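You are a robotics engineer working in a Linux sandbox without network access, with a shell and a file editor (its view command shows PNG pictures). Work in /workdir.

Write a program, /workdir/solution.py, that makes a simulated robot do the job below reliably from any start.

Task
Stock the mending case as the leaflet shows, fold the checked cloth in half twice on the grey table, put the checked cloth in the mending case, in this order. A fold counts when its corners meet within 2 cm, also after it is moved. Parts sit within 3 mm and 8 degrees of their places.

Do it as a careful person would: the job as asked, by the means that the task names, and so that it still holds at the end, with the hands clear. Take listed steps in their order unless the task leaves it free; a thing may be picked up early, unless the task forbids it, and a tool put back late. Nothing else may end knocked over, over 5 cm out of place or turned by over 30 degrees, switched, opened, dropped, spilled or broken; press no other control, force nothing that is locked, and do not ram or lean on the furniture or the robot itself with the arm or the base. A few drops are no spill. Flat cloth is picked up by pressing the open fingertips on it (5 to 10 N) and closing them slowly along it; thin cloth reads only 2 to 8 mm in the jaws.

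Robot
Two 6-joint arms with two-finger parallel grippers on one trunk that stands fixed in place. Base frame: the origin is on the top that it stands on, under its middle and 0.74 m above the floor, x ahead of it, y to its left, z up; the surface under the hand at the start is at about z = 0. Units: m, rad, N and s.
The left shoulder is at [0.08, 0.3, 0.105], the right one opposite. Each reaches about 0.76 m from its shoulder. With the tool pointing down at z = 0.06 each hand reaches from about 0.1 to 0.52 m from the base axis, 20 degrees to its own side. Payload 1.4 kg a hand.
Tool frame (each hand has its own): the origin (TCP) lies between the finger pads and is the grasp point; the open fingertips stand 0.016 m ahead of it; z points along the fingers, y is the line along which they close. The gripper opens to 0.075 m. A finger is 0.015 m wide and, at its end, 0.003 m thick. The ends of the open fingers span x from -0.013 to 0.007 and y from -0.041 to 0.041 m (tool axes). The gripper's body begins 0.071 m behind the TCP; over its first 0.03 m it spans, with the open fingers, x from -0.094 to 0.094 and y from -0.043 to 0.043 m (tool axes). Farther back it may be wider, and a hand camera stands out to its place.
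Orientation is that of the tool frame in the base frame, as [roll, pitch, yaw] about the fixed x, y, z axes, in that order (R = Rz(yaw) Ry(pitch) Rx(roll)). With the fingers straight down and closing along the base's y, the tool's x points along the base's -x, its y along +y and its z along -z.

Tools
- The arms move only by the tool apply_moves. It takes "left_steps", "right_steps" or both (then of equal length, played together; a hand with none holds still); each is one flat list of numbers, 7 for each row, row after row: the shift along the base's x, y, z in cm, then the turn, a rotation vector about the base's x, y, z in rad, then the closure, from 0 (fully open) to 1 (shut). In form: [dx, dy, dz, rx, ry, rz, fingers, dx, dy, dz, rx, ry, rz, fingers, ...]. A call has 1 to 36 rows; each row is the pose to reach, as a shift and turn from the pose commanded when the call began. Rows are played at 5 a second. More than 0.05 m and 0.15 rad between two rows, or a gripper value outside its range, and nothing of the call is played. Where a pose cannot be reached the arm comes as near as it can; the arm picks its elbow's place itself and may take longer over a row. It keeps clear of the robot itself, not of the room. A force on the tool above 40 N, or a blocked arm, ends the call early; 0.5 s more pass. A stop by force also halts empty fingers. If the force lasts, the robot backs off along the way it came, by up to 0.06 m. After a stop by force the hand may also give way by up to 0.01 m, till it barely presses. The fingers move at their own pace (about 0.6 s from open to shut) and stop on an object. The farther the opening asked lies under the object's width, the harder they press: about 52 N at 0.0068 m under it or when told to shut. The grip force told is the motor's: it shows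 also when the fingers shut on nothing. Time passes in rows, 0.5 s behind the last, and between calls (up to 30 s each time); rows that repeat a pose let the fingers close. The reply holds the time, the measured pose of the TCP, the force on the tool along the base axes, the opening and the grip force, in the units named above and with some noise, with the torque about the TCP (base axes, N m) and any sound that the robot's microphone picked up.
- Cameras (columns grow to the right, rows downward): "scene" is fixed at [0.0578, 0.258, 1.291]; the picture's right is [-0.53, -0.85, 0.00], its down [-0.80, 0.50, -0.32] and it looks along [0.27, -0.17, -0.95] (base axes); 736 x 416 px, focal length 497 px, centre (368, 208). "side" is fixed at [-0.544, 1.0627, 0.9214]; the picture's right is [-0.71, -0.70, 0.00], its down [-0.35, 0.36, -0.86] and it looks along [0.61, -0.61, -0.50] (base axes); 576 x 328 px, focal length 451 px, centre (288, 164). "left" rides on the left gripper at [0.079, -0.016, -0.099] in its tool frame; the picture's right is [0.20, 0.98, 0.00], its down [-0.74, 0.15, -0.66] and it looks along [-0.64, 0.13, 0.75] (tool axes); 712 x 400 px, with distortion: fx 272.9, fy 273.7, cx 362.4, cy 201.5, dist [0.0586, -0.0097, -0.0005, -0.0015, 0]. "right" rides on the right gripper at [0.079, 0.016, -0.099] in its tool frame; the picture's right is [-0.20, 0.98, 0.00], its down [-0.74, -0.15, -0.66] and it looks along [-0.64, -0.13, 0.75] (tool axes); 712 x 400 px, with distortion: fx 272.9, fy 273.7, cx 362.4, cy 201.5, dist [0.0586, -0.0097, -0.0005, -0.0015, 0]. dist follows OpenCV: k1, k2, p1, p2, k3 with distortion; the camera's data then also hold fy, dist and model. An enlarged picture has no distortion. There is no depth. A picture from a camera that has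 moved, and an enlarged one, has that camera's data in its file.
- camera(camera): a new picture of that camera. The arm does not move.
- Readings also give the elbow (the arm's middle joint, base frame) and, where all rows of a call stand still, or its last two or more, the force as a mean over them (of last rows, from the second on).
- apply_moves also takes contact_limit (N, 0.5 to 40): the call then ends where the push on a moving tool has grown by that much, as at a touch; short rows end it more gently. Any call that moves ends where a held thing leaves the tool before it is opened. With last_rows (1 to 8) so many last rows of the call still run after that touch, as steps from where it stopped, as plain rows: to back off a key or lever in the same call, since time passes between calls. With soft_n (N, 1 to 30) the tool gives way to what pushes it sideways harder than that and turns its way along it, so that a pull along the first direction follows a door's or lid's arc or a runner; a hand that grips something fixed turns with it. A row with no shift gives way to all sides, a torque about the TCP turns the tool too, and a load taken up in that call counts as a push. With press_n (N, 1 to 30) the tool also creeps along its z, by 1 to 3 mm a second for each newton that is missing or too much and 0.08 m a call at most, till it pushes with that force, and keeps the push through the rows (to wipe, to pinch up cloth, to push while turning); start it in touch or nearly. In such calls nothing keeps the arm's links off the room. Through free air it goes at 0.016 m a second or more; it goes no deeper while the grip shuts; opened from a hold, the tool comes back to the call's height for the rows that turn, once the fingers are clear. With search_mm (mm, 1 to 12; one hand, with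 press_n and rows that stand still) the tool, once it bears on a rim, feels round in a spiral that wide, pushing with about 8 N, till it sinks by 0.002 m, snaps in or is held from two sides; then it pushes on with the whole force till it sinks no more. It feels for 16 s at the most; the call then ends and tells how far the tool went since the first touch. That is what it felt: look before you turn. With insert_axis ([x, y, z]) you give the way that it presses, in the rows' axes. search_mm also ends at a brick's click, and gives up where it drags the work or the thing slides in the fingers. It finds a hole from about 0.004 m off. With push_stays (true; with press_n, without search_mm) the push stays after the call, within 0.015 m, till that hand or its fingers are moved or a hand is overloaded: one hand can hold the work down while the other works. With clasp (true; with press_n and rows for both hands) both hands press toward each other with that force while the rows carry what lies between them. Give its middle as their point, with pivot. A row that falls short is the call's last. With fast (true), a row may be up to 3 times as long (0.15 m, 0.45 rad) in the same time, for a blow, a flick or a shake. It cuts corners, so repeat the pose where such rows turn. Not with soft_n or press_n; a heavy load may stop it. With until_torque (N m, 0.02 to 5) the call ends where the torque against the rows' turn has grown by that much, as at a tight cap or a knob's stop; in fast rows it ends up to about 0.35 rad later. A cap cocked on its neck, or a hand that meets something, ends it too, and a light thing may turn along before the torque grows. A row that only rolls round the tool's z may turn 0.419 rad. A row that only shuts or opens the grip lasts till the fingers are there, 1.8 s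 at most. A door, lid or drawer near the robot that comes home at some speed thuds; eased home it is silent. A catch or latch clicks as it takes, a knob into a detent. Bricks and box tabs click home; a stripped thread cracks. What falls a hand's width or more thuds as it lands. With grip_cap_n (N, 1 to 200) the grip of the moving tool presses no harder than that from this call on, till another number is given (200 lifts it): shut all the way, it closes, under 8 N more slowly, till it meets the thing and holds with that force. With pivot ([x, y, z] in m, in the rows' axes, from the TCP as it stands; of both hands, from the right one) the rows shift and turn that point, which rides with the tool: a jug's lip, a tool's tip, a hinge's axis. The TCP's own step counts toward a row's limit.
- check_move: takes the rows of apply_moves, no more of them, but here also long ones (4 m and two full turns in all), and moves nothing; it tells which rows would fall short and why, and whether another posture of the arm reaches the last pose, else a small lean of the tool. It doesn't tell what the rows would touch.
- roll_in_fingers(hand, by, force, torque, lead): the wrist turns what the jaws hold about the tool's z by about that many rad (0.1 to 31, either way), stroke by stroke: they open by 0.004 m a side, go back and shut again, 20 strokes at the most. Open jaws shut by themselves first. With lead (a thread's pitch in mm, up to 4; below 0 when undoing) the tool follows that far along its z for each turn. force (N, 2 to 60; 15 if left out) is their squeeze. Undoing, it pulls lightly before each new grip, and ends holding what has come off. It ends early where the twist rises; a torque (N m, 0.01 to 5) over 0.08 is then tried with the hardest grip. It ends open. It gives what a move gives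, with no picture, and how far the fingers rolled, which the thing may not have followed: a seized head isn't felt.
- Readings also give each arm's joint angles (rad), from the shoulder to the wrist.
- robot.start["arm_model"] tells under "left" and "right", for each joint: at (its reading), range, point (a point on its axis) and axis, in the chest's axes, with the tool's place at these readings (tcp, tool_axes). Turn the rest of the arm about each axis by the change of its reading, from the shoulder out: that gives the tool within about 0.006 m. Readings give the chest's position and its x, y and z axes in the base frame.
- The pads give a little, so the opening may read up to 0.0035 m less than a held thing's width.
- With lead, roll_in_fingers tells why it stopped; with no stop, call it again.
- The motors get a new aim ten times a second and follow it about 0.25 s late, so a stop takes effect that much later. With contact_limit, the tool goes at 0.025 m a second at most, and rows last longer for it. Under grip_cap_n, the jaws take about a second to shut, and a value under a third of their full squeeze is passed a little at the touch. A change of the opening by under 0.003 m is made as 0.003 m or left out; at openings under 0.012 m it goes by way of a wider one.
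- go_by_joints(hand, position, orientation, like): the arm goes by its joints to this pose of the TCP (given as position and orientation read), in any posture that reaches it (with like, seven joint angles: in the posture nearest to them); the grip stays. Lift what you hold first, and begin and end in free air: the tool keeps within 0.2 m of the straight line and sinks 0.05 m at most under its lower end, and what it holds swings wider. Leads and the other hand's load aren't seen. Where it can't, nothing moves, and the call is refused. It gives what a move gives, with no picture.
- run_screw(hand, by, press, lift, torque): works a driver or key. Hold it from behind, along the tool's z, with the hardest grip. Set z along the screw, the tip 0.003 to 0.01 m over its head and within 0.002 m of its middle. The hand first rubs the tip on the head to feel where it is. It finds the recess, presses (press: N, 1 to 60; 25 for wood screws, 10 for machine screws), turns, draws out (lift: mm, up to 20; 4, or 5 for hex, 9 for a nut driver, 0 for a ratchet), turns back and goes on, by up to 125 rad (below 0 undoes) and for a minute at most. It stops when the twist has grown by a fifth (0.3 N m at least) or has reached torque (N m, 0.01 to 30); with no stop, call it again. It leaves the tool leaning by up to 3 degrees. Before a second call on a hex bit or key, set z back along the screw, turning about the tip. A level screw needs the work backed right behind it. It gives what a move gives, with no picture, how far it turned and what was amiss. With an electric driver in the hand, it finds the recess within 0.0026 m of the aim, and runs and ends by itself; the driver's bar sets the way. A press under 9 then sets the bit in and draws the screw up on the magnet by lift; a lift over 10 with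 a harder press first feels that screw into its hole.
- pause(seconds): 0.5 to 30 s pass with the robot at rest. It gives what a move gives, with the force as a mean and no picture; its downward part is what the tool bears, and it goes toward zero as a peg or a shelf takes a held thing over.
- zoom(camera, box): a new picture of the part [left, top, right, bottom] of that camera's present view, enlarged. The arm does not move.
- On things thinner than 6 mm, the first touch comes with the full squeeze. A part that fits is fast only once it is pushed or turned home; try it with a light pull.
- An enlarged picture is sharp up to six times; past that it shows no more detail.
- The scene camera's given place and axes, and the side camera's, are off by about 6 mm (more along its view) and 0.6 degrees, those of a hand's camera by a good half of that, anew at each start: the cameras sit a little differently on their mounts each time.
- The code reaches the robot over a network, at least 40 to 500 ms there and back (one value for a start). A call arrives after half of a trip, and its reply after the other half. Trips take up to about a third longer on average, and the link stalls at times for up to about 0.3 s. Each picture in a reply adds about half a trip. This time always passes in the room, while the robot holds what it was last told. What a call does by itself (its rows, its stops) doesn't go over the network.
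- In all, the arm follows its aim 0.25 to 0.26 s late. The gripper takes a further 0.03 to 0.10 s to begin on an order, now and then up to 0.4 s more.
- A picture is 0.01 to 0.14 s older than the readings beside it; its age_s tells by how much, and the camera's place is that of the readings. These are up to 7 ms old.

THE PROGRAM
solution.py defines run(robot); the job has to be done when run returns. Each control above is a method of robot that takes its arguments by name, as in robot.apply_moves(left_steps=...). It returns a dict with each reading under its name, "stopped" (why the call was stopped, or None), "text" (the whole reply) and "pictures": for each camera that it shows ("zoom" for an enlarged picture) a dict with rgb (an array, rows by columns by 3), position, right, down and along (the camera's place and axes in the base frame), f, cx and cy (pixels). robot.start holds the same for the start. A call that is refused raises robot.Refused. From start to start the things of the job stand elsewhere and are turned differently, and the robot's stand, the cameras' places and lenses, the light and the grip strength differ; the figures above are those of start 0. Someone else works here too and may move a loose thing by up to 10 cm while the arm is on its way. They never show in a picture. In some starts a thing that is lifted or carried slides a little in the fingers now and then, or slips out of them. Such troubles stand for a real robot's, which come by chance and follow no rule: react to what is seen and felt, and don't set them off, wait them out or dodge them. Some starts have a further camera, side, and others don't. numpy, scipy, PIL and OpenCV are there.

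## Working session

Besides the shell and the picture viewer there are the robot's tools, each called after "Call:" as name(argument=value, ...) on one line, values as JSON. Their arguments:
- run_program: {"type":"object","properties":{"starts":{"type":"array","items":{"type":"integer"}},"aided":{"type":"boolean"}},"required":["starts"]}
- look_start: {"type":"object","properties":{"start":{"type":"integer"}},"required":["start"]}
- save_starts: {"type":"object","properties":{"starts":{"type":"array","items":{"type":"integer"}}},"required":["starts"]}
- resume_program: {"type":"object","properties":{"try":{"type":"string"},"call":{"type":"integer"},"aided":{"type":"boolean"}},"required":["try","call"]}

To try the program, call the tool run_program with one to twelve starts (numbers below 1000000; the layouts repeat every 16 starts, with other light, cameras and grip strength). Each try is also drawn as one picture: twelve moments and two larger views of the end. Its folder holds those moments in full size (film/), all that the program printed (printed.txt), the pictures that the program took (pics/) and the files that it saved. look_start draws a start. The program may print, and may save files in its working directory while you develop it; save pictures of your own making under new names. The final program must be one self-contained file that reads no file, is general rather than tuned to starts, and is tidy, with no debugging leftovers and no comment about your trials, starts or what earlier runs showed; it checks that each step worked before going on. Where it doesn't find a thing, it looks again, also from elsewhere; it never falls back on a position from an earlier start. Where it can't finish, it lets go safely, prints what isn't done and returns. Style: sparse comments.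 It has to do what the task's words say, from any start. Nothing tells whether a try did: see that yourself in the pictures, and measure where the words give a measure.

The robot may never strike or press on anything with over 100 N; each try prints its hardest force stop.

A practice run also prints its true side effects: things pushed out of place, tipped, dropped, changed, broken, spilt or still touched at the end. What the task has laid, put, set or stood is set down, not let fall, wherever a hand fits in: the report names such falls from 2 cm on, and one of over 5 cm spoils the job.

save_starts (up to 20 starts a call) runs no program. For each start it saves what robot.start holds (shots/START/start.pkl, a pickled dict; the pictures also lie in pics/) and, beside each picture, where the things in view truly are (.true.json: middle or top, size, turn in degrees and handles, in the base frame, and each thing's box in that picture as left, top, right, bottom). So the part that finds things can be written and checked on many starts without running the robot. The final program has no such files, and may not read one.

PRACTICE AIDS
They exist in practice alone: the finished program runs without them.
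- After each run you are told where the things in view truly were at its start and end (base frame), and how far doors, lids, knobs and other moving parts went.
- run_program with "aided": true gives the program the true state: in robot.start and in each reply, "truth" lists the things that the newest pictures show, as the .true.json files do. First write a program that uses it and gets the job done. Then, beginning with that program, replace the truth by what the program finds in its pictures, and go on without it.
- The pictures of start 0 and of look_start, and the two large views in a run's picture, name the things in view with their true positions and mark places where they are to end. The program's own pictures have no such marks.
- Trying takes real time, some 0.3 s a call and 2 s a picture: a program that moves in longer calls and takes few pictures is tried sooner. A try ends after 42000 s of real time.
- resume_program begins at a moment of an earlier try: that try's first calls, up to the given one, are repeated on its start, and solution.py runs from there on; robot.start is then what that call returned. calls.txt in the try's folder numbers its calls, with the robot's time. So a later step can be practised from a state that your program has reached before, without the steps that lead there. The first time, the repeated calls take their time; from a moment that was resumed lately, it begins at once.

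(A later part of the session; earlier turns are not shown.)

View /workdir/v/a.png

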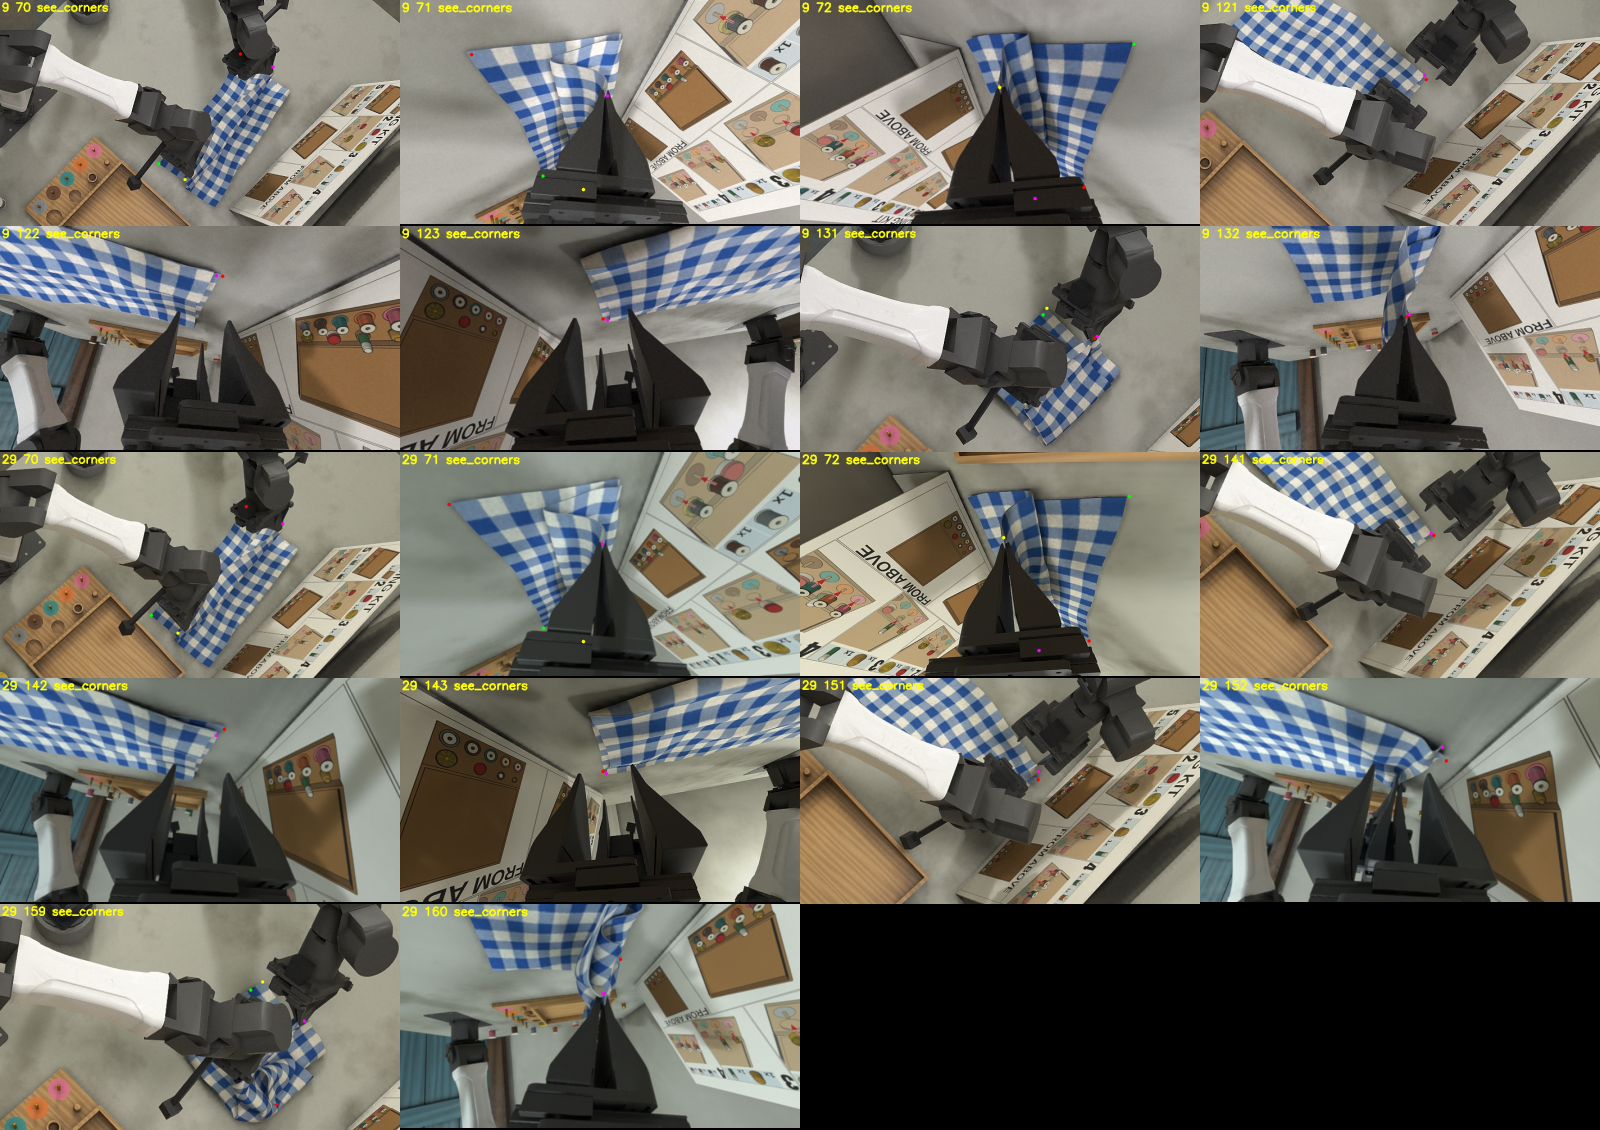

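```bash
cd /workdir && cat src/3_room.py; grep -n "blueness" -A8 src/2_vision.py | head -30; cat devlib.py ed.py
```

```text
# --------------------------------------------------------------- obstacles

def box_distance(points, low, high):
    beyond = np.maximum(np.subtract(low, points), points - high)
    return norm(np.maximum(beyond, 0)) + np.minimum(beyond.max(-1), 0)


def rod_distance(points, foot, axis, radius, length):
    along = (points - foot) @ axis
    aside = np.sqrt(np.maximum(((points - foot) ** 2).sum(-1) - along ** 2, 0)) - radius
    beyond = np.maximum(-along, along - length)
    return (np.hypot(np.maximum(aside, 0), np.maximum(beyond, 0))
            + np.minimum(np.maximum(aside, beyond), 0))


def body_distance(points):
    """Distance to the robot's fixed parts."""
    near = [rod_distance(points, np.array([-.015, 0, 0]), Z, .05, .1),
            rod_distance(points, np.array([-.015, 0, .05]), unit(Z - .15 * X), .04, .9)]
    near += [box_distance(points - flat(place(root)), [-.036, -.1, 0], [.036, .1, .075]) for root in ROOTS.values()]
    return np.min(near, 0)


def self_clearance(side, joints, balls):
    """Room between a hand and the robot's body, its own shoulder and its upper arm."""
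    frames = links(ROOTS[side], joints)
    shoulder = ROOTS[side] @ pose(0 * Z, rot(np.outer(joints[:, 0], Z)))
    points = [apply(frame, balls[:, :3]) for frame in
              (frames[3], inverse(shoulder) @ frames[3], inverse(frames[0]) @ frames[3])]
    near = [body_distance(points[0]),
            box_distance(points[1], [-.04, -.03, -.03], [.06, .03, .027]),
            box_distance(points[2], [-.044, -.026, -.03], [.044, .026, .264])]
    return (np.min(near, 0) - balls[:, 3]).min(-1)


def case_distance(points):
    """Distance to the case, for points in its frame."""
    mirrored = np.stack([points[..., 0], abs(points[..., 1]), points[..., 2]], -1)
    boxes = [([CASE_FRONT, -1, 0], [TRAY_FRONT, CASE_SIDE, BOARD]),
             ([TRAY_FRONT, -1, 0], [CASE_BACK, CASE_SIDE, TRAY_FLOOR]),
             ([TRAY_FRONT, -1, 0], [TRAY_FRONT + WALL, CASE_SIDE, WALL_TOP]),
             ([CASE_BACK - WALL, -1, 0], [CASE_BACK, CASE_SIDE, WALL_TOP]),
             ([TRAY_FRONT, CASE_SIDE - WALL, 0], [CASE_BACK, CASE_SIDE, WALL_TOP])]
    radii = {'needle tube': .0115, 'thimble': .007, **dict.fromkeys(THREADS, .003)}
    return np.min([box_distance(mirrored, *box) for box in boxes]
                  + [rod_distance(points, flat(np.array(SEATS[name][:3])), Z, radius, SEATS[name][2])
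                     for name, radius in radii.items()], 0)


TABLE_HALF = np.array([.4, .6, 0])
LEAFLET = np.array([[0, .21, 0], [0, -.21, 0], [.098, -.21, .285], [.098, .21, .285]])


def best_fitting(merit, *stages):
    """Grid search for x, y and yaw, each stage round the best of the one before."""
    best = np.zeros(3)
    for axes in stages:
        states = best + grid(*axes)
        merits = np.concatenate([merit(planar(some)) for some in np.array_split(states, 20)])
        best = states[merits.argmax()]
    return planar(best), merits.max()


def find_table(view):
    points, tangents = border(rectangle(-TABLE_HALF[0], TABLE_HALF[0], TABLE_HALF[1], 0), 50)

    def merit(frames):
        agreement, shown = alignment(view, apply(frames, points), tangents)
        return (agreement * shown).mean(1)
    return best_fitting(merit, (np.arange(.15, .4, .005), span(.26, .005), [0]),
                        (span(.006, .002), span(.006, .002), span(.015, .005)))


def find_leaflet(view):
    points, tangents = border(LEAFLET, 14)
    inward = unit(np.cross(np.cross(tangents, LEAFLET.mean(0) - points), tangents))
    light = np.log(view.soft.mean(2) + 10)
    drawings = grid([.3], np.linspace(-.17, .17, 9), np.linspace(.04, .2, 5))
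    drawings[:, 0] = drawings[:, 2] * LEAFLET[2, 0] / LEAFLET[2, 2]

    def merit(frames):
        inner, outer = (view.project(apply(frames, points + k * inward)) for k in (.004, -.008))
        step = np.clip((lookup(light, inner) - lookup(light, outer)) / .2, -1, 1)
        drawn = lookup(view.colour('wood') * view.free, view.project(apply(frames, drawings))).mean(1)
        return (step * view.shows(outer)).mean(1) + np.minimum(drawn, .25)
    return best_fitting(merit, (np.arange(.4, .7, .007), span(.6, .012), span(.3, .04)),
                        (span(.008, .002), span(.012, .002), span(.04, .01)))


class Room:
    """What stands where, as far as it has been seen."""

    def __init__(self):
        self.table = self.leaflet = self.case = None
        self.parts = []

    def on_table(self, points, margin=0.):
        return (abs(apply(inverse(self.table), points)) < TABLE_HALF - margin)[..., :2].all(-1)

    def far_distance(self, points):
        """Distance to the leaflet and to the walls that may stand behind and beside the table."""
        local = apply(inverse(self.table), points)
        walls = np.minimum(TABLE_HALF[0] - local[..., 0], TABLE_HALF[1] + .04 - abs(local[..., 1]))
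        if self.leaflet is None:
            return walls
        local = apply(inverse(self.leaflet), points)
        slope = unit(LEAFLET[2] - LEAFLET[1])
        local[..., 0] = local[..., 0] * slope[2] - local[..., 2] * slope[0]
        return np.minimum(walls, box_distance(local, [0, -.21, -1], [.15, .21, .29]))

    def distance(self, points, without=None):
        near = self.far_distance(points)
        low = points[..., 2] < .12
        things = [part.distance(points[low]) for part in self.parts if part is not without]
        if self.case is not None:
            things.append(case_distance(apply(inverse(self.case), points[low])))
        near[low] = np.min([near[low]] + things, 0)
        return near

    def in_sight(self, part, eyes):
        """From which places nothing stands before the part."""
        rays = part.middle + unit(eyes - part.middle)[:, None] * np.arange(.02, .16, .01)[:, None]
        return np.minimum(self.distance(rays, part), body_distance(rays)).min(1) > .008

    def free_spots(self, step):
        spots = apply(self.table, grid(span(TABLE_HALF[0], step), span(TABLE_HALF[1], step), [0]))
        near = [self.far_distance(spots), body_distance(spots), case_distance(apply(inverse(self.case), spots))]
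        return spots[np.min(near, 0) > .002]
100:    def blueness(self):
101-        red, blue = self.tints
102-        return np.clip((blue - red - .06) / .1, 0, 1) * (blue > .03) * (self.soft.mean(2) > .15 * self.level)
103-
104-    def colour(self, name):
105-        if name not in self.maps:
106-            red, blue, red_room, blue_room, dark, bright = COLOURS[name]
107-            light = np.log(self.soft.mean(2) / self.level + .01)
108-            off = (((self.tints[0] - red) / red_room) ** 2 + ((self.tints[1] - blue) / blue_room) ** 2
import glob,pickle,json,sys,time
from mont import mont
def dev(*a,level=1,**k):
    if level<=VERB: print(*[np.round(x,4) if isinstance(x,(np.ndarray,float,np.floating)) else x for x in a])
VERB=1
for f in sorted(glob.glob('/workdir/src/[0-9]*.py')): exec(compile(open(f).read(),f,'exec'))
np.set_printoptions(precision=4,suppress=True,linewidth=200)
def picframe(p): return pose(p['position'],Rotation.from_matrix(np.array([p['right'],p['down'],p['along']]).T).as_matrix())
def shot(i,name='scene'):
    p=pickle.load(open(f'/workdir/shots/{i}/start.pkl','rb'))['pictures'][name]; rgb=p['rgb']
    if 'dist' in p:
        K=np.array([[p['f'],0,p['cx']-.5],[0,p['fy'],p['cy']-.5],[0,0,1]]); K2=K.copy(); K2[1,1]=p['f']; rgb=cv2.undistort(rgb,K,p['dist'],None,K2)
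    return View(rgb,p['f'],(p['cx'],p['cy']),picframe(p),tint(grey_of(rgb))-TABLE_TINT)
def truth(i):
    T={}
    for j in range(i%16,36,16):
      for f in glob.glob(f'/workdir/shots/{j}/pics/*.true.json'):
        for t in json.load(open(f))['things']: T[(t['name'],tuple(t.get('centre',t.get('top'))))]=t
    return list(T.values())
def bgr(v): return np.ascontiguousarray(v.rgb[...,::-1].astype(np.uint8))
def dots(im,uv,col=(0,255,0),r=0):
    for u,v in uv.reshape(-1,2):
        if 0<=u<im.shape[1]-1 and 0<=v<im.shape[0]-1: cv2.circle(im,(int(round(u)),int(round(v))),r,col,-1)
    return im
def truecase(i):
    tr=[t for t in truth(i) if t['name']=='mending case' and 'top' in t][0]['top']; return pose([tr[0]-.18,tr[1],0])
def trueparts(i):
    T=[t for t in json.load(open(f'/workdir/v/parts.json'))[str(i%16)].items()]
    return {k:np.array(v+[0.]) for k,v in T}
def fingers_in_camera(gap,mount=CAMERA):
    return [apply(inverse(mount),[[x,s*(gap/2+t),z] for x,z in FINGER for t in (0,finger_thickness(z))]) for s in (1,-1)]
def picview(f,cast=None,gap=.075):
    p=json.load(open(f[:-4]+'.json')); rgb=cv2.imread(f)[...,::-1]
    if 'dist' in p:
        K=np.array([[p['f'],0,p['cx']-.5],[0,p['fy'],p['cy']-.5],[0,0,1]]); K2=K.copy(); K2[1,1]=p['f']; rgb=cv2.undistort(rgb,K,np.array(p['dist']),None,K2)
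    return View(rgb,p['f'],(p['cx'],p['cy']),picframe(p),tint(grey_of(rgb))-TABLE_TINT if cast is None else cast,fingers_in_camera(gap) if gap is not None else ())

def runviews(run):
    """views of a run: list of dicts with .view loaded lazily"""
    d=glob.glob(f'/workdir/runs/{run}')[0]; out=[]
    with open(d+'/views.pkl','rb') as f:
        while True:
            try: out.append(pickle.load(f))
            except EOFError: break
    fs=sorted(glob.glob(d+'/pics/*_zoom.png'),key=lambda f:int(f.split('/')[-1].split('_')[0]))
    if len(fs)!=len(out): print('pictures',len(fs),'views',len(out))
    for m,f in zip(out[::-1],fs[::-1]): m['file']=f
    return out
def load(m): return View(cv2.imread(m['file'])[...,::-1],m['focal'],m['centre'],m['frame'],m['cast'],m['screens'])
def state(f):
    import io
    class U(pickle.Unpickler):
        def persistent_load(self, name): return globals()[name]
    return U(open('/workdir/runs/'+f,'rb')).load()
def sub(f,a,b,n=1):
    p='/workdir/src/'+f; s=open(p).read(); assert s.count(a)>=1,(f,a[:60]); assert n==0 or s.count(a)==n,(f,a[:60],s.count(a)); open(p,'w').write(s.replace(a,b))
def between(f,a,b,new):
    """replace from a up to (not including) b; b=None: to the end"""
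    p='/workdir/src/'+f; s=open(p).read(); assert s.count(a)==1,(f,a,s.count(a)); i=s.index(a); j=len(s) if b is None else s.index(b,i+1); open(p,'w').write(s[:i]+new+s[j:])
```

```bash
cd /workdir && cat > t40.py <<'E'
from devlib import *
for n in (29,9,13,6):
    f=state(f'039_start{n}/state_ready2.pkl'); rig=f.rig
    print(n,'leaflet',place(rig.room.leaflet),heading(rig.room.leaflet[:3,0]),'tools',place(rig.left.tool),place(rig.right.tool))
    F=Fold(rig,f.sheet,2)
    for a in rig.arms:
        ts=np.array([F.tool(a,o,0,-.05,.04) for o in (.03,0,-.008,-.03,-.05)])
        fr=links(a.root,backward(a.root,ts))
        print(a.side,place(ts)[:,0],[ (rig.room.far_distance(apply(x,b[:,:3]))-b[:,3]).min(1) for x,b in zip(fr[1:3],LINK_BALLS[1:])], a.clearance(ts,.04,alone=True))
        t=shifted(F.tool(a,.015,.04),-.07*F.inward(a)); print('  approach',a.clearance([t],.04),a.clearance([t],.04,alone=True))
E
python3 t40.py; grep -h -i "leaflet" -A12 shots/13/pics/*scene*.true.json | head -30 | tr -d '\n ' | cut -c1-600
```

```text
29 leaflet [0.546 0.064 0.   ] 0.049999999999999996 tools [0.4728 0.3087 0.1615] [ 0.2181 -0.2389  0.2789]
left [0.4383 0.4683 0.4762 0.4982 0.5181] [array([0.1377, 0.1088, 0.1011, 0.0799, 0.0607]), array([ 0.0553,  0.0262,  0.0185, -0.0027, -0.022 ])] [ 0.0039  0.0039  0.0039 -0.0027 -0.022 ]
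  approach [0.0299] [0.0299]
right [0.4294 0.4593 0.4673 0.4892 0.5092] [array([0.1745, 0.1455, 0.1377, 0.1165, 0.0971]), array([0.0893, 0.0595, 0.0516, 0.0299, 0.0103])] [0.0039 0.0039 0.0039 0.0039 0.0039]
  approach [0.044] [0.044]
9 leaflet [ 0.585  0.08  -0.   ] -0.029999999999999995 tools [0.4854 0.3052 0.1609] [ 0.443  -0.4189  0.1637]
left [0.4297 0.4596 0.4676 0.4896 0.5096] [array([0.2027, 0.1736, 0.1658, 0.1444, 0.125 ]), array([0.1167, 0.087 , 0.0792, 0.0576, 0.0381])] [0.0039 0.0039 0.0039 0.0039 0.0039]
  approach [0.044] [0.044]
right [0.4381 0.468  0.476  0.498  0.5179] [array([0.1773, 0.1483, 0.1406, 0.1194, 0.1001]), array([0.0953, 0.0659, 0.0581, 0.0366, 0.0172])] [0.0039 0.0039 0.0039 0.0039 0.0039]
  approach [0.044] [0.044]
13 leaflet [0.552 0.038 0.   ] 0.049999999999999996 tools [0.4729 0.2854 0.1723] [ 0.2029 -0.2132  0.2808]
left [0.4326 0.4626 0.4706 0.4926 0.5126] [array([0.1521, 0.1229, 0.1152, 0.0939, 0.0745]), array([ 0.0684,  0.0391,  0.0313,  0.0099, -0.0095])] [ 0.0039  0.0039  0.0039  0.0039 -0.0095]
  approach [0.044] [0.044]
right [0.4321 0.4621 0.4701 0.4921 0.5121] [array([0.1719, 0.1428, 0.135 , 0.1137, 0.0943]), array([0.0885, 0.0585, 0.0505, 0.0287, 0.009 ])] [0.0039 0.0039 0.0039 0.0039 0.0039]
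  approach [0.044] [0.044]
6 leaflet [0.601 0.242 0.   ] 0.01 tools [0.1552 0.2047 0.1546] [ 0.2496 -0.115   0.3027]
left [0.4493 0.4787 0.4865 0.508  0.5276] [array([0.1583, 0.1309, 0.1236, 0.1034, 0.0851]), array([0.0822, 0.0546, 0.0473, 0.027 , 0.0086])] [ 0.0039  0.0039  0.0039  0.0039 -1.    ]
  approach [-1.] [-1.]
right [0.4197 0.449  0.4568 0.4784 0.4979] [array([0.249 , 0.2231, 0.2162, 0.1974, 0.1806]), array([0.1693, 0.1391, 0.1312, 0.1096, 0.0906])] [0.0039 0.0039 0.0039 0.0039 0.0039]
  approach [0.0148] [0.0148]
{"time_s":0.0,"things":[{"name":"cottonspool","centre":[0.056,-0.473,0.017],"size":[0.025,0.025,0.034],"yaw":-27.0,"tilt":0,"foot_top_z":[0.0,0.034],"box":[527,197,537,209]},{"name":"cottonspool","centre":[0.288,-0.62,0.017],"size":[0.025,0.025,0.034],"yaw":107.0,"tilt":0,"foot_top_z":[0.0,0.034],"box":[486,109,497,123]},{"name":"cottonspool","centre":[0.468,-0.498,0.017],"size":[0.025,0.025,0.034],"yaw":150.0,"tilt":0,"foot_top_z":[0.0,0.034],"box":[410,101,419,115]},{"name":"cottonspool","centre":[0.14,-0.47,0.017],"size":[0.025,0.025,0.034],"yaw":128.0,"tilt":0,"foot_top_z":[0.0,0.034],"box
```

```bash
cd /workdir && cat > t41.py <<'E'
from devlib import *
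np.set_printoptions(precision=2)
f=state(f'039_start6/state_ready2.pkl'); rig=f.rig
F=Fold(rig,f.sheet,2); a=rig.left
print(F.onward,F.corners.values())
for s in (0,.03,.07): print(backward(a.root,shifted(F.tool(a,.015,.04),-s*F.inward(a))))
for lane in (0,.1,.198):
  for sp in ((.62,.62),(.45,.7)):
    F.onward=-X; F.splays=dict(zip(rig.arms,sp)); F.corners={a:.32*X+lane*Y-.083*F.inward(a) for a in rig.arms}
    for a in rig.arms:
        ts=np.array([F.tool(a,*s) for s in ((-.16,0),(-.13,.08),(-.14,.17,.3),(-.18,.17,.5),(-.125,.11,.3),(0,.01,.3),(.03,.003,-.08),(-.13,.14,1.2),(-.08,.06,.55),(0,.02,.55),(.015,.1,.55))])
        j=backward(a.root,ts); m=np.minimum(j-LOWER,UPPER-j); m[:,2]=np.minimum(m[:,2],(j[:,2]+1.15)/2)
        print(lane,sp,a.side,m.min(1),m.argmin(1),(a.clearance(ts,0,alone=True)*1000).astype(int))
E
python3 t41.py
```

```text
[-0.98  0.21  0.  ] dict_values([array([0.5 , 0.19, 0.  ]), array([0.46, 0.02, 0.  ])])
[-0.13  0.75 -0.45 -0.22  0.62  1.67]
[-0.06  0.78 -0.51 -0.15  0.61  1.75]
[ 0.02  0.85 -0.62 -0.05  0.6   1.85]
0 (0.62, 0.62) left [0.45 0.42 0.43 0.49 0.6  0.68 0.87 0.61 0.83 0.5  0.7 ] [2 2 2 2 2 2 2 2 2 2 2] [ 4 66 66 66 66 13  6 66 62 22 66]
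0 (0.62, 0.62) right [0.43 0.41 0.41 0.47 0.58 0.71 0.86 0.63 0.86 0.53 0.73] [2 2 2 2 2 2 2 2 2 2 2] [-3 58 66 66 66 -4 -6 66 39 -3 66]
0 (0.45, 0.7) left [0.37 0.34 0.35 0.42 0.53 0.8  0.8  0.67 0.85 0.62 0.83] [2 2 2 2 2 2 2 2 2 2 2] [ 4 66 66 66 66 13  6 66 62 22 66]
0 (0.45, 0.7) right [0.47 0.45 0.45 0.5  0.61 0.66 0.86 0.61 0.82 0.48 0.67] [2 2 2 2 2 2 2 2 2 2 2] [-2 58 66 66 66 -4 -6 66 39 -3 66]
0.1 (0.62, 0.62) left [0.5  0.37 0.45 0.54 0.65 0.55 0.79 0.45 0.71 0.34 0.58] [2 3 3 2 2 2 2 2 2 2 2] [ 4 66 66 66 66 13  6 66 62 22 66]
0.1 (0.62, 0.62) right [0.26 0.23 0.23 0.3  0.44 0.82 0.72 0.79 0.75 0.84 0.81] [2 2 2 2 2 2 2 5 2 2 2] [ 4 66 66 66 66 13  6 66 59 12 66]
0.1 (0.45, 0.7) left [0.47 0.31 0.39 0.52 0.62 0.61 0.75 0.47 0.76 0.4  0.64] [2 3 3 2 2 2 3 2 2 2 2] [ 4 66 66 66 66 13  6 66 62 22 66]
0.1 (0.45, 0.7) right [0.32 0.3  0.3  0.36 0.49 0.85 0.77 0.78 0.78 0.77 0.85] [2 2 2 2 2 2 2 5 2 2 2] [ 3 66 66 66 66  2  3 66 54  4 66]
0.198 (0.62, 0.62) left [0.4  0.17 0.24 0.41 0.39 0.34 0.36 0.43 0.37 0.32 0.3 ] [3 3 3 5 5 5 5 5 5 5 5] [ 4 66 66 66 66 13  6 66 62 22 66]
0.198 (0.62, 0.62) right [ nan  nan  nan  nan 0.14 0.61 0.52 0.66 0.54 0.69 0.61] [1 1 1 1 2 2 2 2 2 2 2] [-1000 -1000 -1000 -1000    66    13     6    66    55    22    66]
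0.198 (0.45, 0.7) left [0.43 0.2  0.28 0.5  0.5  0.5  0.5  0.41 0.5  0.36 0.51] [3 3 3 5 5 5 5 2 5 2 5] [ 4 66 66 66 66 13  6 66 62 22 66]
0.198 (0.45, 0.7) right [ nan  nan  nan  nan 0.24 0.66 0.58 0.69 0.59 0.74 0.66] [1 1 1 1 2 2 2 2 2 2 2] [-1000 -1000 -1000 -1000    66    13     6    66    45    22    66]
```

```bash
cd /workdir && cat > e.py <<'E'
from ed import *
f='7_cloth.py'
between(f,'def cloth_evidence','class Sheet','''def cloth_evidence(views, points):
    """Above zero where the views show blue at the points, below zero where they show none."""
    points, evidence = points + 2 * LAYER * Z, 0
    for view in views:
        pixels, weight = view.project(points), view.eye[2] / ((points - view.eye) ** 2).sum(-1)
        evidence = evidence + weight * (lookup(view.blueness, pixels) - .2) * view.shows(pixels)
    return evidence


''')
between(f,'    def see_corners','    def spacing','''    def see_corners(self, arms, toward, reach=.03):
        area = np.vstack([corner + grid([-.1, .1], [-.1, .1], [0]) for corner in self.corners.values()])
        views = [self.rig.look(area), *(arm.look() for arm in self.arms)]
        for arm in arms:
            corner = find_corner(views, self.corners[arm], toward * self.onward, self.inward(arm), reach)
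            dev_corner(arm, corner)  #D
            if corner is None:
                raise Trouble('a corner of the cloth is not where it should be')
            self.corners[arm] = corner

''')
sub(f,"arm.travel(shifted(self.tool(arm, .015, .04), -.07 * (self.layers - 1) * self.inward(arm)))\n        dev_probe(self)  #D\n","arm.travel(*arm.leaning([shifted(self.tool(arm, .05, .05), -.07 * (self.layers - 1) * self.inward(arm))]))\n")
E
python3 e.py; cat > t42.py <<'E'
from devlib import *
# corner finding with 2 or 3 views, offline
for n in (6,9,13,29):
    ms=runviews(f'039_start{n}'); tc=truecase(n)
    i=0
    while i<len(ms)-2:
        if [m['camera'] for m in ms[i:i+3]]==['scene','left','right'] and all('see_corners' in m['who'] for m in ms[i:i+3]):
            vs=[load(m) for m in ms[i:i+3]]; m=ms[i]; who=[w for w in m['who'] if w in('pinch','take_hem','lay','turn_over')][0]
            C=apply(m['case']@inverse(tc),[c for c in m['truth'] if 'own_corners' in c][0]['own_corners'])
            two=norm(C[0]-C[3])<.05 and (norm(C[0]-C[1])<.25 or abs(C[0,0]-C[1,0])>.2)
            out=[]
            for k,(s,idx) in enumerate(((1,3 if who in('pinch','take_hem') else 0),(-1,2 if who in('pinch','take_hem') else 1))):
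                if two:
                    if k: continue
                    idx=0 if who in('pinch','take_hem') else 1
                g=flat(C[idx])+[.005,.005,0]; al=-X if who=='pinch' else X
                for V in ([vs[0],vs[1+k]],vs):
                    c=find_corner(V,g,al,-s*Y); out.append(None if c is None else ((C[idx]-c)[:2]*1000).round().astype(int))
            print(n,who,2 if two else 1,*out); i+=3
        else: i+=1
E
time python3 t42.py
```

```text
6 pinch 1 [-1 -4] [ 0 -5] [ 2 -2] [ 1 -2]
6 turn_over 1 [-2 -2] [-2 -3] [2 0] [ 2 -1]
6 turn_over 1 [-2 -4] [-2 -4] [2 0] [2 0]
6 take_hem 1 [ 0 -9] [ 0 -9] [ 4 -1] [ 4 -1]
6 lay 1 [-2 -2] [-2 -2] [1 2] [1 2]
9 pinch 1 [ 3 -3] [ 1 -2] [0 0] [0 0]
9 turn_over 1 [ 0 -2] [ 1 -2] [2 0] [2 0]
9 turn_over 1 [ 1 -2] [ 1 -2] [1 1] [1 1]
9 take_hem 1 [ 3 -7] [ 2 -7] [1 2] [1 2]
9 lay 1 [ 2 -4] [ 2 -4] [-1  2] [-1  2]
9 pinch 2 [ 3 -4] [ 1 -2]
13 pinch 1 [ 0 -1] [ 1 -1] [-1 -1] [-1 -1]
13 turn_over 1 [-1 -1] [-1 -1] [ 1 -1] [ 1 -1]
13 turn_over 1 [-1 -2] [-1 -2] [ 0 -1] [ 0 -1]
13 take_hem 1 [ 3 -5] [ 3 -5] [0 1] [0 2]
13 lay 1 [-1 -3] [-1 -3] [0 2] [0 2]
13 pinch 2 [ 1 -2] [ 1 -2]
13 turn_over 2 [ 3 -7] [  7 -19]
13 turn_over 2 [ 3 -5] [ 4 -5]
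13 take_hem 2 [ 8 -6] [16 -1]
13 lay 2 [11 -4] [11 -4]
29 pinch 1 [ 0 -2] [ 0 -2] [1 1] [1 1]
29 turn_over 1 [-2 -2] [-2 -2] [ 1 -1] [ 2 -1]
29 turn_over 1 [-4 -3] [-4 -3] [ 0 -1] [ 0 -1]
29 take_hem 1 [ 1 -3] [ 1 -3] [-1  4] [-1  3]
29 lay 1 [-2 -2] [-2 -2] [-1  1] [-1  1]
29 pinch 2 [ 1 -5] [ 1 -5]
real	0m5.368s
user	0m5.252s
sys	0m0.160s
```

```bash
cd /workdir && python3 ov.py '039_start*' 6 "who=='survey' and 1<=k<=4 and cam=='scene'" .22
```

```text
16
```

View /workdir/v/a.png

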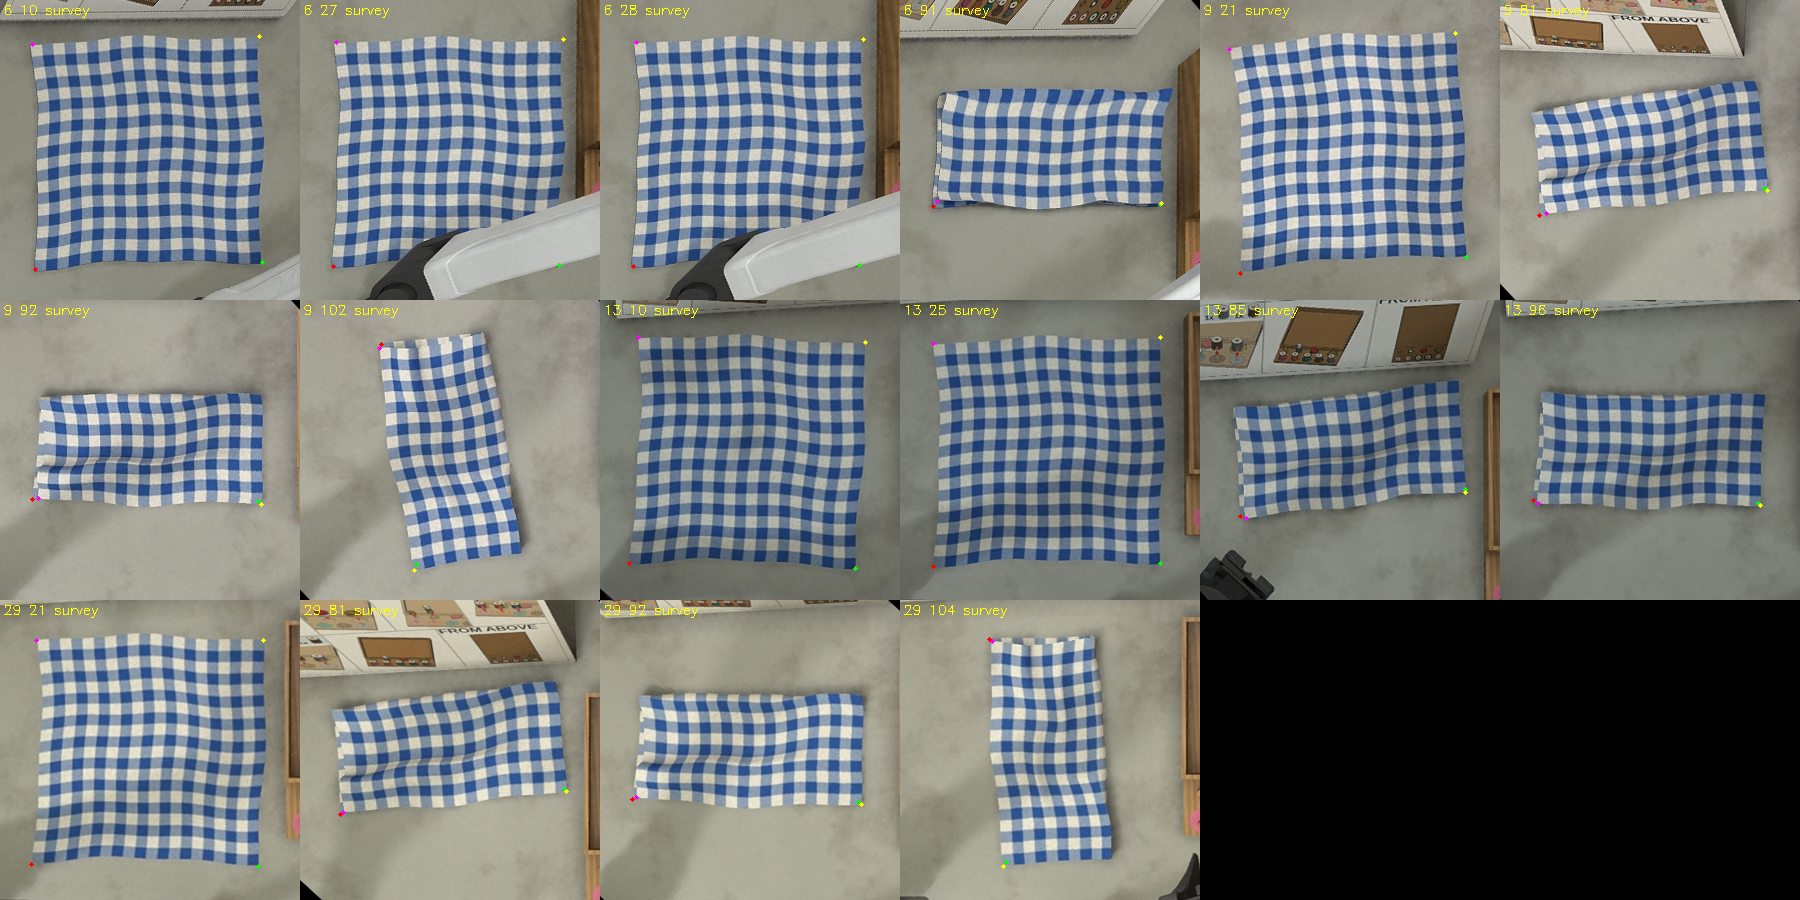

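```bash
cd /workdir && cat > t43.py <<'E'
from devlib import *
np.set_printoptions(precision=2)
f=state(f'039_start6/state_ready1.pkl'); rig=f.rig; a=rig.left; points=f.sheet.points(.04)
print(place(rig.room.table), place(a.tool),a.joints, place(rig.right.tool),rig.right.joints)
for posture in ((-.5, .15, -.6), (-.9, .35, -.45), (-.3, -.3, -.7), (.1, .1, -.9),(.2,.5,-1.2),(0,.6,-1.4)):
    joints=np.array([[s,*posture,0,0] for s in span(1.8,.3)]); tools=forward(a.root,joints)
    eyes = place(rig.scene.frame), points.mean(0) + 9 * Z
    hidden = [sum(screened(points, eye, centres, radii + spare).mean() for eye, spare in zip(eyes, (.015, .08))) for centres, radii in map(a.bulk, joints)]
    print(posture,place(tools[6]),'\n  ',a.clearance(tools),'\n  ',np.array(hidden))
E
python3 t43.py
```

```text
[ 0.34  0.09 -0.  ] [0.18 0.15 0.17] [-0.43 -0.15  0.31 -0.08  0.44 -0.47] [ 0.47 -0.24  0.17] [ 0.15  0.11  0.1  -0.9   0.   -0.  ]
(-0.5, 0.15, -0.6) [0.32 0.31 0.3 ] 
   [-0.01  0.04  0.07  0.07  0.07  0.07  0.07  0.07  0.07  0.07  0.07  0.07  0.07] 
   [0.47 0.49 0.58 0.62 0.63 0.66 0.62 0.57 0.56 0.63 0.76 0.87 0.76]
(-0.9, 0.35, -0.45) [0.22 0.31 0.28] 
   [0.07 0.07 0.07 0.07 0.07 0.07 0.07 0.07 0.07 0.07 0.07 0.07 0.07] 
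   [0.71 0.62 0.55 0.49 0.51 0.53 0.56 0.57 0.62 0.66 0.71 0.7  0.65]
(-0.3, -0.3, -0.7) [0.38 0.31 0.44] 
   [-0.02  0.05  0.07  0.07  0.07  0.07  0.07  0.07  0.07  0.07  0.07  0.07  0.07] 
   [0.4  0.44 0.54 0.67 0.72 0.72 0.64 0.49 0.39 0.38 0.47 0.65 0.73]
(0.1, 0.1, -0.9) [0.47 0.31 0.17] 
   [-0.03  0.04  0.07  0.07  0.07  0.07  0.07  0.07  0.07  0.02 -0.03 -0.04 -0.04] 
   [0.31 0.4  0.55 0.72 0.88 0.9  0.79 0.64 0.57 0.58 0.72 0.84 0.65]
(0.2, 0.5, -1.2) [0.43 0.31 0.02] 
   [-0.05  0.   -0.    0.    0.01  0.01  0.01  0.01  0.01  0.01 -0.01 -0.01 -0.01] 
   [0.29 0.44 0.53 0.76 0.99 1.07 0.99 0.87 0.74 0.75 0.78 0.68 0.55]
(0, 0.6, -1.4) [0.45 0.31 0.09] 
   [-0.04  0.02  0.04  0.04  0.07  0.07  0.07  0.07  0.07  0.05 -0.   -0.01 -0.01] 
   [0.31 0.43 0.54 0.72 0.94 0.98 0.92 0.83 0.73 0.76 0.8  0.68 0.53]
```

```bash
cd /workdir && cat >> t43.py <<'E'
print(f.sheet, points.min(0),points.max(0))
c,r=a.bulk(np.array([1.5,.1,.1,-.9,0,0])); print(c[::3],r[::3]); print([screened(points, eye, c, r + spare).mean() for eye, spare in zip(eyes, (.015, .08))])
E
python3 t43.py | tail -12; ./lg 039_start6 | head -8 | cut -c1-200
```

```text
   [-0.04  0.02  0.04  0.04  0.07  0.07  0.07  0.07  0.07  0.05 -0.   -0.01 -0.01] 
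   [0.31 0.43 0.54 0.72 0.94 0.98 0.92 0.83 0.73 0.76 0.8  0.68 0.53]
sheet [317. 164.] 1.55 [341. 344.] 0.93 [ 0.1  -0.05  0.  ] [0.53 0.38 0.  ]
[[0.06 0.33 0.1 ]
 [0.06 0.34 0.2 ]
 [0.05 0.35 0.3 ]
 [0.05 0.36 0.4 ]
 [0.06 0.48 0.39]
 [0.07 0.6  0.38]
 [0.08 0.65 0.38]
 [0.08 0.67 0.29]] [0.04 0.04 0.04 0.05 0.04 0.04 0.04 0.04]
[np.float64(0.7777777777777778), np.float64(0.0625)]
13 15s cloth sheet [393. 237.] 0.01 [346. 339.] 0.93 | 222,401,2 237,67,1 569,76,1 554,409,1 | max 0 0.002 1.0
31 48s cloth sheet [317. 164.] 1.55 [341. 344.] 0.93 | 153,334,2 158,1,1 490,-1,1 483,333,1 | max 0 0.002 1.0
31 48s splays 0.15 0.47
31 48s STATE ready1
42 63s corner l pinch 3:-2,-4,1
43 63s corner r pinch 2:1,-2,1
48 79s GAP 2.5 2.5
53 88s corner l aim_at_near_end 0:-1,-2,2
```

```bash
cd /workdir && python3 -c "
from devlib import *
np.set_printoptions(precision=2)
print(*[(i,np.array(pickle.load(open(f'shots/{i}/start.pkl','rb'))['pictures']['scene']['position']).round(2).tolist()) for i in range(24)])"
```

```text
(0, [0.06, 0.26, 1.29]) (1, [-0.14, -0.25, 1.26]) (2, [0.52, -0.25, 1.32]) (3, [0.16, 0.06, 1.31]) (4, [0.41, -0.28, 1.34]) (5, [-0.12, 0.95, 1.36]) (6, [-0.44, 1.15, 0.94]) (7, [-0.15, -0.27, 1.29]) (8, [0.5, -0.06, 1.34]) (9, [0.53, -0.36, 1.31]) (10, [0.06, 0.79, 1.01]) (11, [-0.1, -0.32, 1.31]) (12, [0.48, 0.41, 1.3]) (13, [0.01, 0.23, 1.31]) (14, [0.31, 0.32, 1.32]) (15, [0.57, 0.89, 1.0]) (16, [0.06, 0.35, 1.27]) (17, [0.23, 0.02, 1.34]) (18, [0.4, 0.73, 1.41]) (19, [0.01, -0.16, 1.31]) (20, [0.56, -0.13, 1.32]) (21, [-0.08, 0.85, 0.98]) (22, [0.25, 0.32, 1.32]) (23, [-0.06, -0.2, 1.33])
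```

```bash
cd /workdir && cat > e.py <<'E'
from ed import *
f='7_cloth.py'
between(f,'    def see_corners','    def spacing','''    def see_corners(self, arms, toward, reach=.03):
        overview = self.rig.look(np.vstack([corner + grid([-.1, .1], [-.1, .1], [0]) for corner in self.corners.values()]))
        for arm in arms:
            corner = find_corner([arm.look(), overview], self.corners[arm], toward * self.onward, self.inward(arm), reach)
            dev_corner(arm, corner)  #D
            if corner is None:
                raise Trouble('a corner of the cloth is not where it should be')
            self.corners[arm] = corner

''')
sub(f,'''                for i in range(4)]

''','''                for i in range(4)]

    def towing(self, drift, turn):
        """The spot by which to tow the cloth so that friction turns it as asked, and the nearest drift that fits."""
        rests, spots = (self.points(spare) - place(self.frame) for spare in (-.01, -.035))
        drifts = drift + grid(span(.15, .01), span(.15, .01), [0])
        drags = unit(drifts[:, None] + turn * np.cross(Z, rests))
        force, moment = drags.mean(1), np.cross(rests, drags)[..., 2:].mean(1)
        off_line = abs(force @ np.cross(Z, spots).T - moment) / (norm(force)[:, None] + 1e-6)
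        cost = norm(drifts - drift)[:, None] + 3 * off_line + .2 * abs(unit(force) @ spots.T - .04)
        best, spot = np.unravel_index(cost.argmin(), cost.shape)
        return spots[spot], drifts[best]

''')
sub(f,"self.insets = {rig.left: INSET, rig.right: INSET if layers == 1 else SPINE_INSET}","self.insets = {rig.left: INSET if layers == 1 else SPINE_INSET, rig.right: INSET + T['more'] * (layers - 1)}")
between(f,"        if self.layers == 1:\n            self.corners[left]","    def until_held",'''        if self.layers == 1:
            self.corners[right] = self.corners[right] - ((self.spacing() - spacing) / 2 + T['bias']) * across
        self.corners[left] = self.corners[right] - spacing * across

''')
between(f,"        self.go((apex - .36, apex, .3)","        self.go((T['land'] - .025",'''        self.go((apex - .36, apex, .3), (apex - .4, apex, .5), (-.125, .11, .3), (-.09, .05, .3))
        dev('guess', *self.corners.values(), 'gaps', *[arm.gap * 1000 for arm in self.arms])  #D
        self.aim_at_near_end(spacing, .05)
        dev('found', *self.corners.values()); dev_held(self.arms)  #D
''')
sub(f,"T = dict(","T = dict(more=.004, bias=.004, crease=.46, ")
sub(f,"        self.lane = max(self.tray[1, 3] + .34, 0) * Y\n","        self.beside = (max(self.tray[1, 3], -.3) + .15) * Y\n")
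between(f,'    def slide','    def stow','''    def slide(self, goal, turn):
        """Slide the cloth along an arc under the fingertips: of both hands while it lies open, or it would wrinkle."""
        rig, middle = self.rig, place(self.sheet.frame)
        drift = rot(-turn / 2 * Z) @ (goal - middle) / np.sinc(turn / 2 / PI)
        spots = {rig.left: .115 * Y, rig.right: -.115 * Y}
        if self.sheet.size.min() < .7 * CLOTH:
            spot, drift = self.sheet.towing(drift, turn)
            spots = {rig.left: spot}
        shares = np.linspace(0, 1, int((norm(drift) + .11 * abs(turn)) / .011) + 2)
        motions = np.array([pose(middle + share * np.sinc(share * turn / 2 / PI) * rot(share * turn / 2 * Z) @ drift,
                                 rot(share * turn * Z)) for share in np.pad(shares, 2, 'edge')]) @ pose(-middle)
        ways = {}
        for arm, spot in spots.items():
            points = apply(motions, [middle + spot])[:, 0]
            yaws = heading(arm.outward(points.mean(0))) + heading(motions[:, :3, 0]) - turn / 2
            ways[arm] = arm.leaning(at_tip(points, hand_down(yaws)))
            arm.set_opening(T['tow'])
            arm.travel(arm.raised(ways[arm][0], .05))
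        rig.carry({arm: [shifted(way[0], .01 * Z)] for arm, way in ways.items()})
        rig.play({arm: ([arm.pressing(tool, min(2 * row, 3)) for row, tool in enumerate(way)], None)
                  for arm, way in ways.items()})
        rig.carry({arm: [shifted(way[-1], .05 * Z)] for arm, way in ways.items()})
        self.sheet.frame = motions[-1] @ self.sheet.frame
        dev('slide', goal, turn, *spots.values(), 'expect', self.sheet)  #D

    def arrange(self, goal, side, facing, play=.016):
        """Bring the cloth to the goal, with the edge that now faces side facing the given way."""
        for attempt in range(5):
            side = -min(self.sheet.edges(), key=lambda each: each[0][:3, 0] @ side)[0][:3, 0]
            turn = np.arctan2(np.cross(side, facing)[2], side @ facing)
            if max(.13 * abs(turn), norm(place(self.sheet.frame) - goal)) < play + .004 * attempt:
                return
            self.slide(goal, turn)
            side = rot(.8 * turn * Z) @ side
            self.survey()
        raise Trouble('the cloth does not slide')

    def fold(self, layers):
        if layers == 1:
            self.arrange(self.beside + [.3, .16, 0], X, X)
        else:
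            self.arrange(self.beside + [.3, .15, 0], -Y, rot(-.36 * Z) @ X)
        fold = Fold(self.rig, self.sheet, layers)
        if not fold.within_reach(.75):
            raise Trouble('the cloth is out of reach')
        dev('splays', *fold.splays.values()); save_state(self, self.rig, f'ready{layers}')  #D
        fold.make(self.beside + [T['crease'], (.19, .23)[layers - 1], 0])
        self.sheet = Sheet(pose(np.mean([*fold.corners.values()], 0) + CLOTH / 4 * X), [CLOTH / 2, CLOTH / layers])
        self.survey()

''')
sub(f,"T = dict(","T = dict(tow=0., ")
sub(f,"((.2, .055), (.13, .055), (.025, .04), (.005, .022))","((.2, .055), (.13, .055), (.04, .04), (.02, .022))")
sub(f,"tool(tray, .005 - length / 2, .022, gap)","tool(tray, .02 - length / 2, .022, gap)")
E
python3 e.py; cat > x/c10.py <<'E'

def run(robot):
  try:
    n,rig=ready(robot); T.update(stow_tilt=.4); f=Folder(rig)
    f.survey(); f.fold(1); save_state(f,rig,'fold1'); f.fold(2); save_state(f,rig,'fold2')
    f.arrange(flat(apply(f.tray,.26*X)),X,-Y,.025); save_state(f,rig,'slid'); f.stow(); f.survey()
  except Exception as e: dev('CRASH',repr(e),[(x.name,x.lineno) for x in traceback.extract_tb(e.__traceback__)])
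E
cat > t44.py <<'E'
from devlib import *
np.set_printoptions(precision=3)
for size,mid,goal,turn in (((.17,.34),(.39,.19),(.3,.15),1.1),((.17,.17),(.35,.37),(.39,.26),-1.5),((.17,.17),(.35,.37),(.44,.26),-1.5),((.17,.17),(.35,.46),(.39,.26),-1.5),((.34,.17),(.3,.15),(.28,.15),.2),((.34,.17),(.3,.15),(.3,.17),0.)):
    s=Sheet(pose([*mid,0]),size); d=rot(-turn/2*Z)@(np.array([*goal,0])-place(s.frame))/np.sinc(turn/2/PI); t=time.time(); print(d,s.towing(d,turn),time.time()-t)
E
python3 t44.py; python3 bx.py x/c10.py
```

```text
[-0.103  0.014  0.   ] (array([-0.032,  0.135,  0.   ]), array([-0.113,  0.014,  0.   ])) 0.01307058334350586
[ 0.115 -0.059  0.   ] (array([0.041, 0.023, 0.   ]), array([ 0.115, -0.059,  0.   ])) 0.009864330291748047
[ 0.155 -0.021  0.   ] (array([0.041, 0.023, 0.   ]), array([ 0.155, -0.021,  0.   ])) 0.009508371353149414
[ 0.182 -0.131  0.   ] (array([ 0.032, -0.005,  0.   ]), array([ 0.182, -0.131,  0.   ])) 0.00928044319152832
[-0.02   0.002  0.   ] (array([-0.061,  0.05 ,  0.   ]), array([-0.03 , -0.008,  0.   ])) 0.009739398956298828
[0.   0.02 0.  ] (array([0.012, 0.023, 0.   ]), array([0.01, 0.02, 0.  ])) 0.01018977165222168
2055 lines
```

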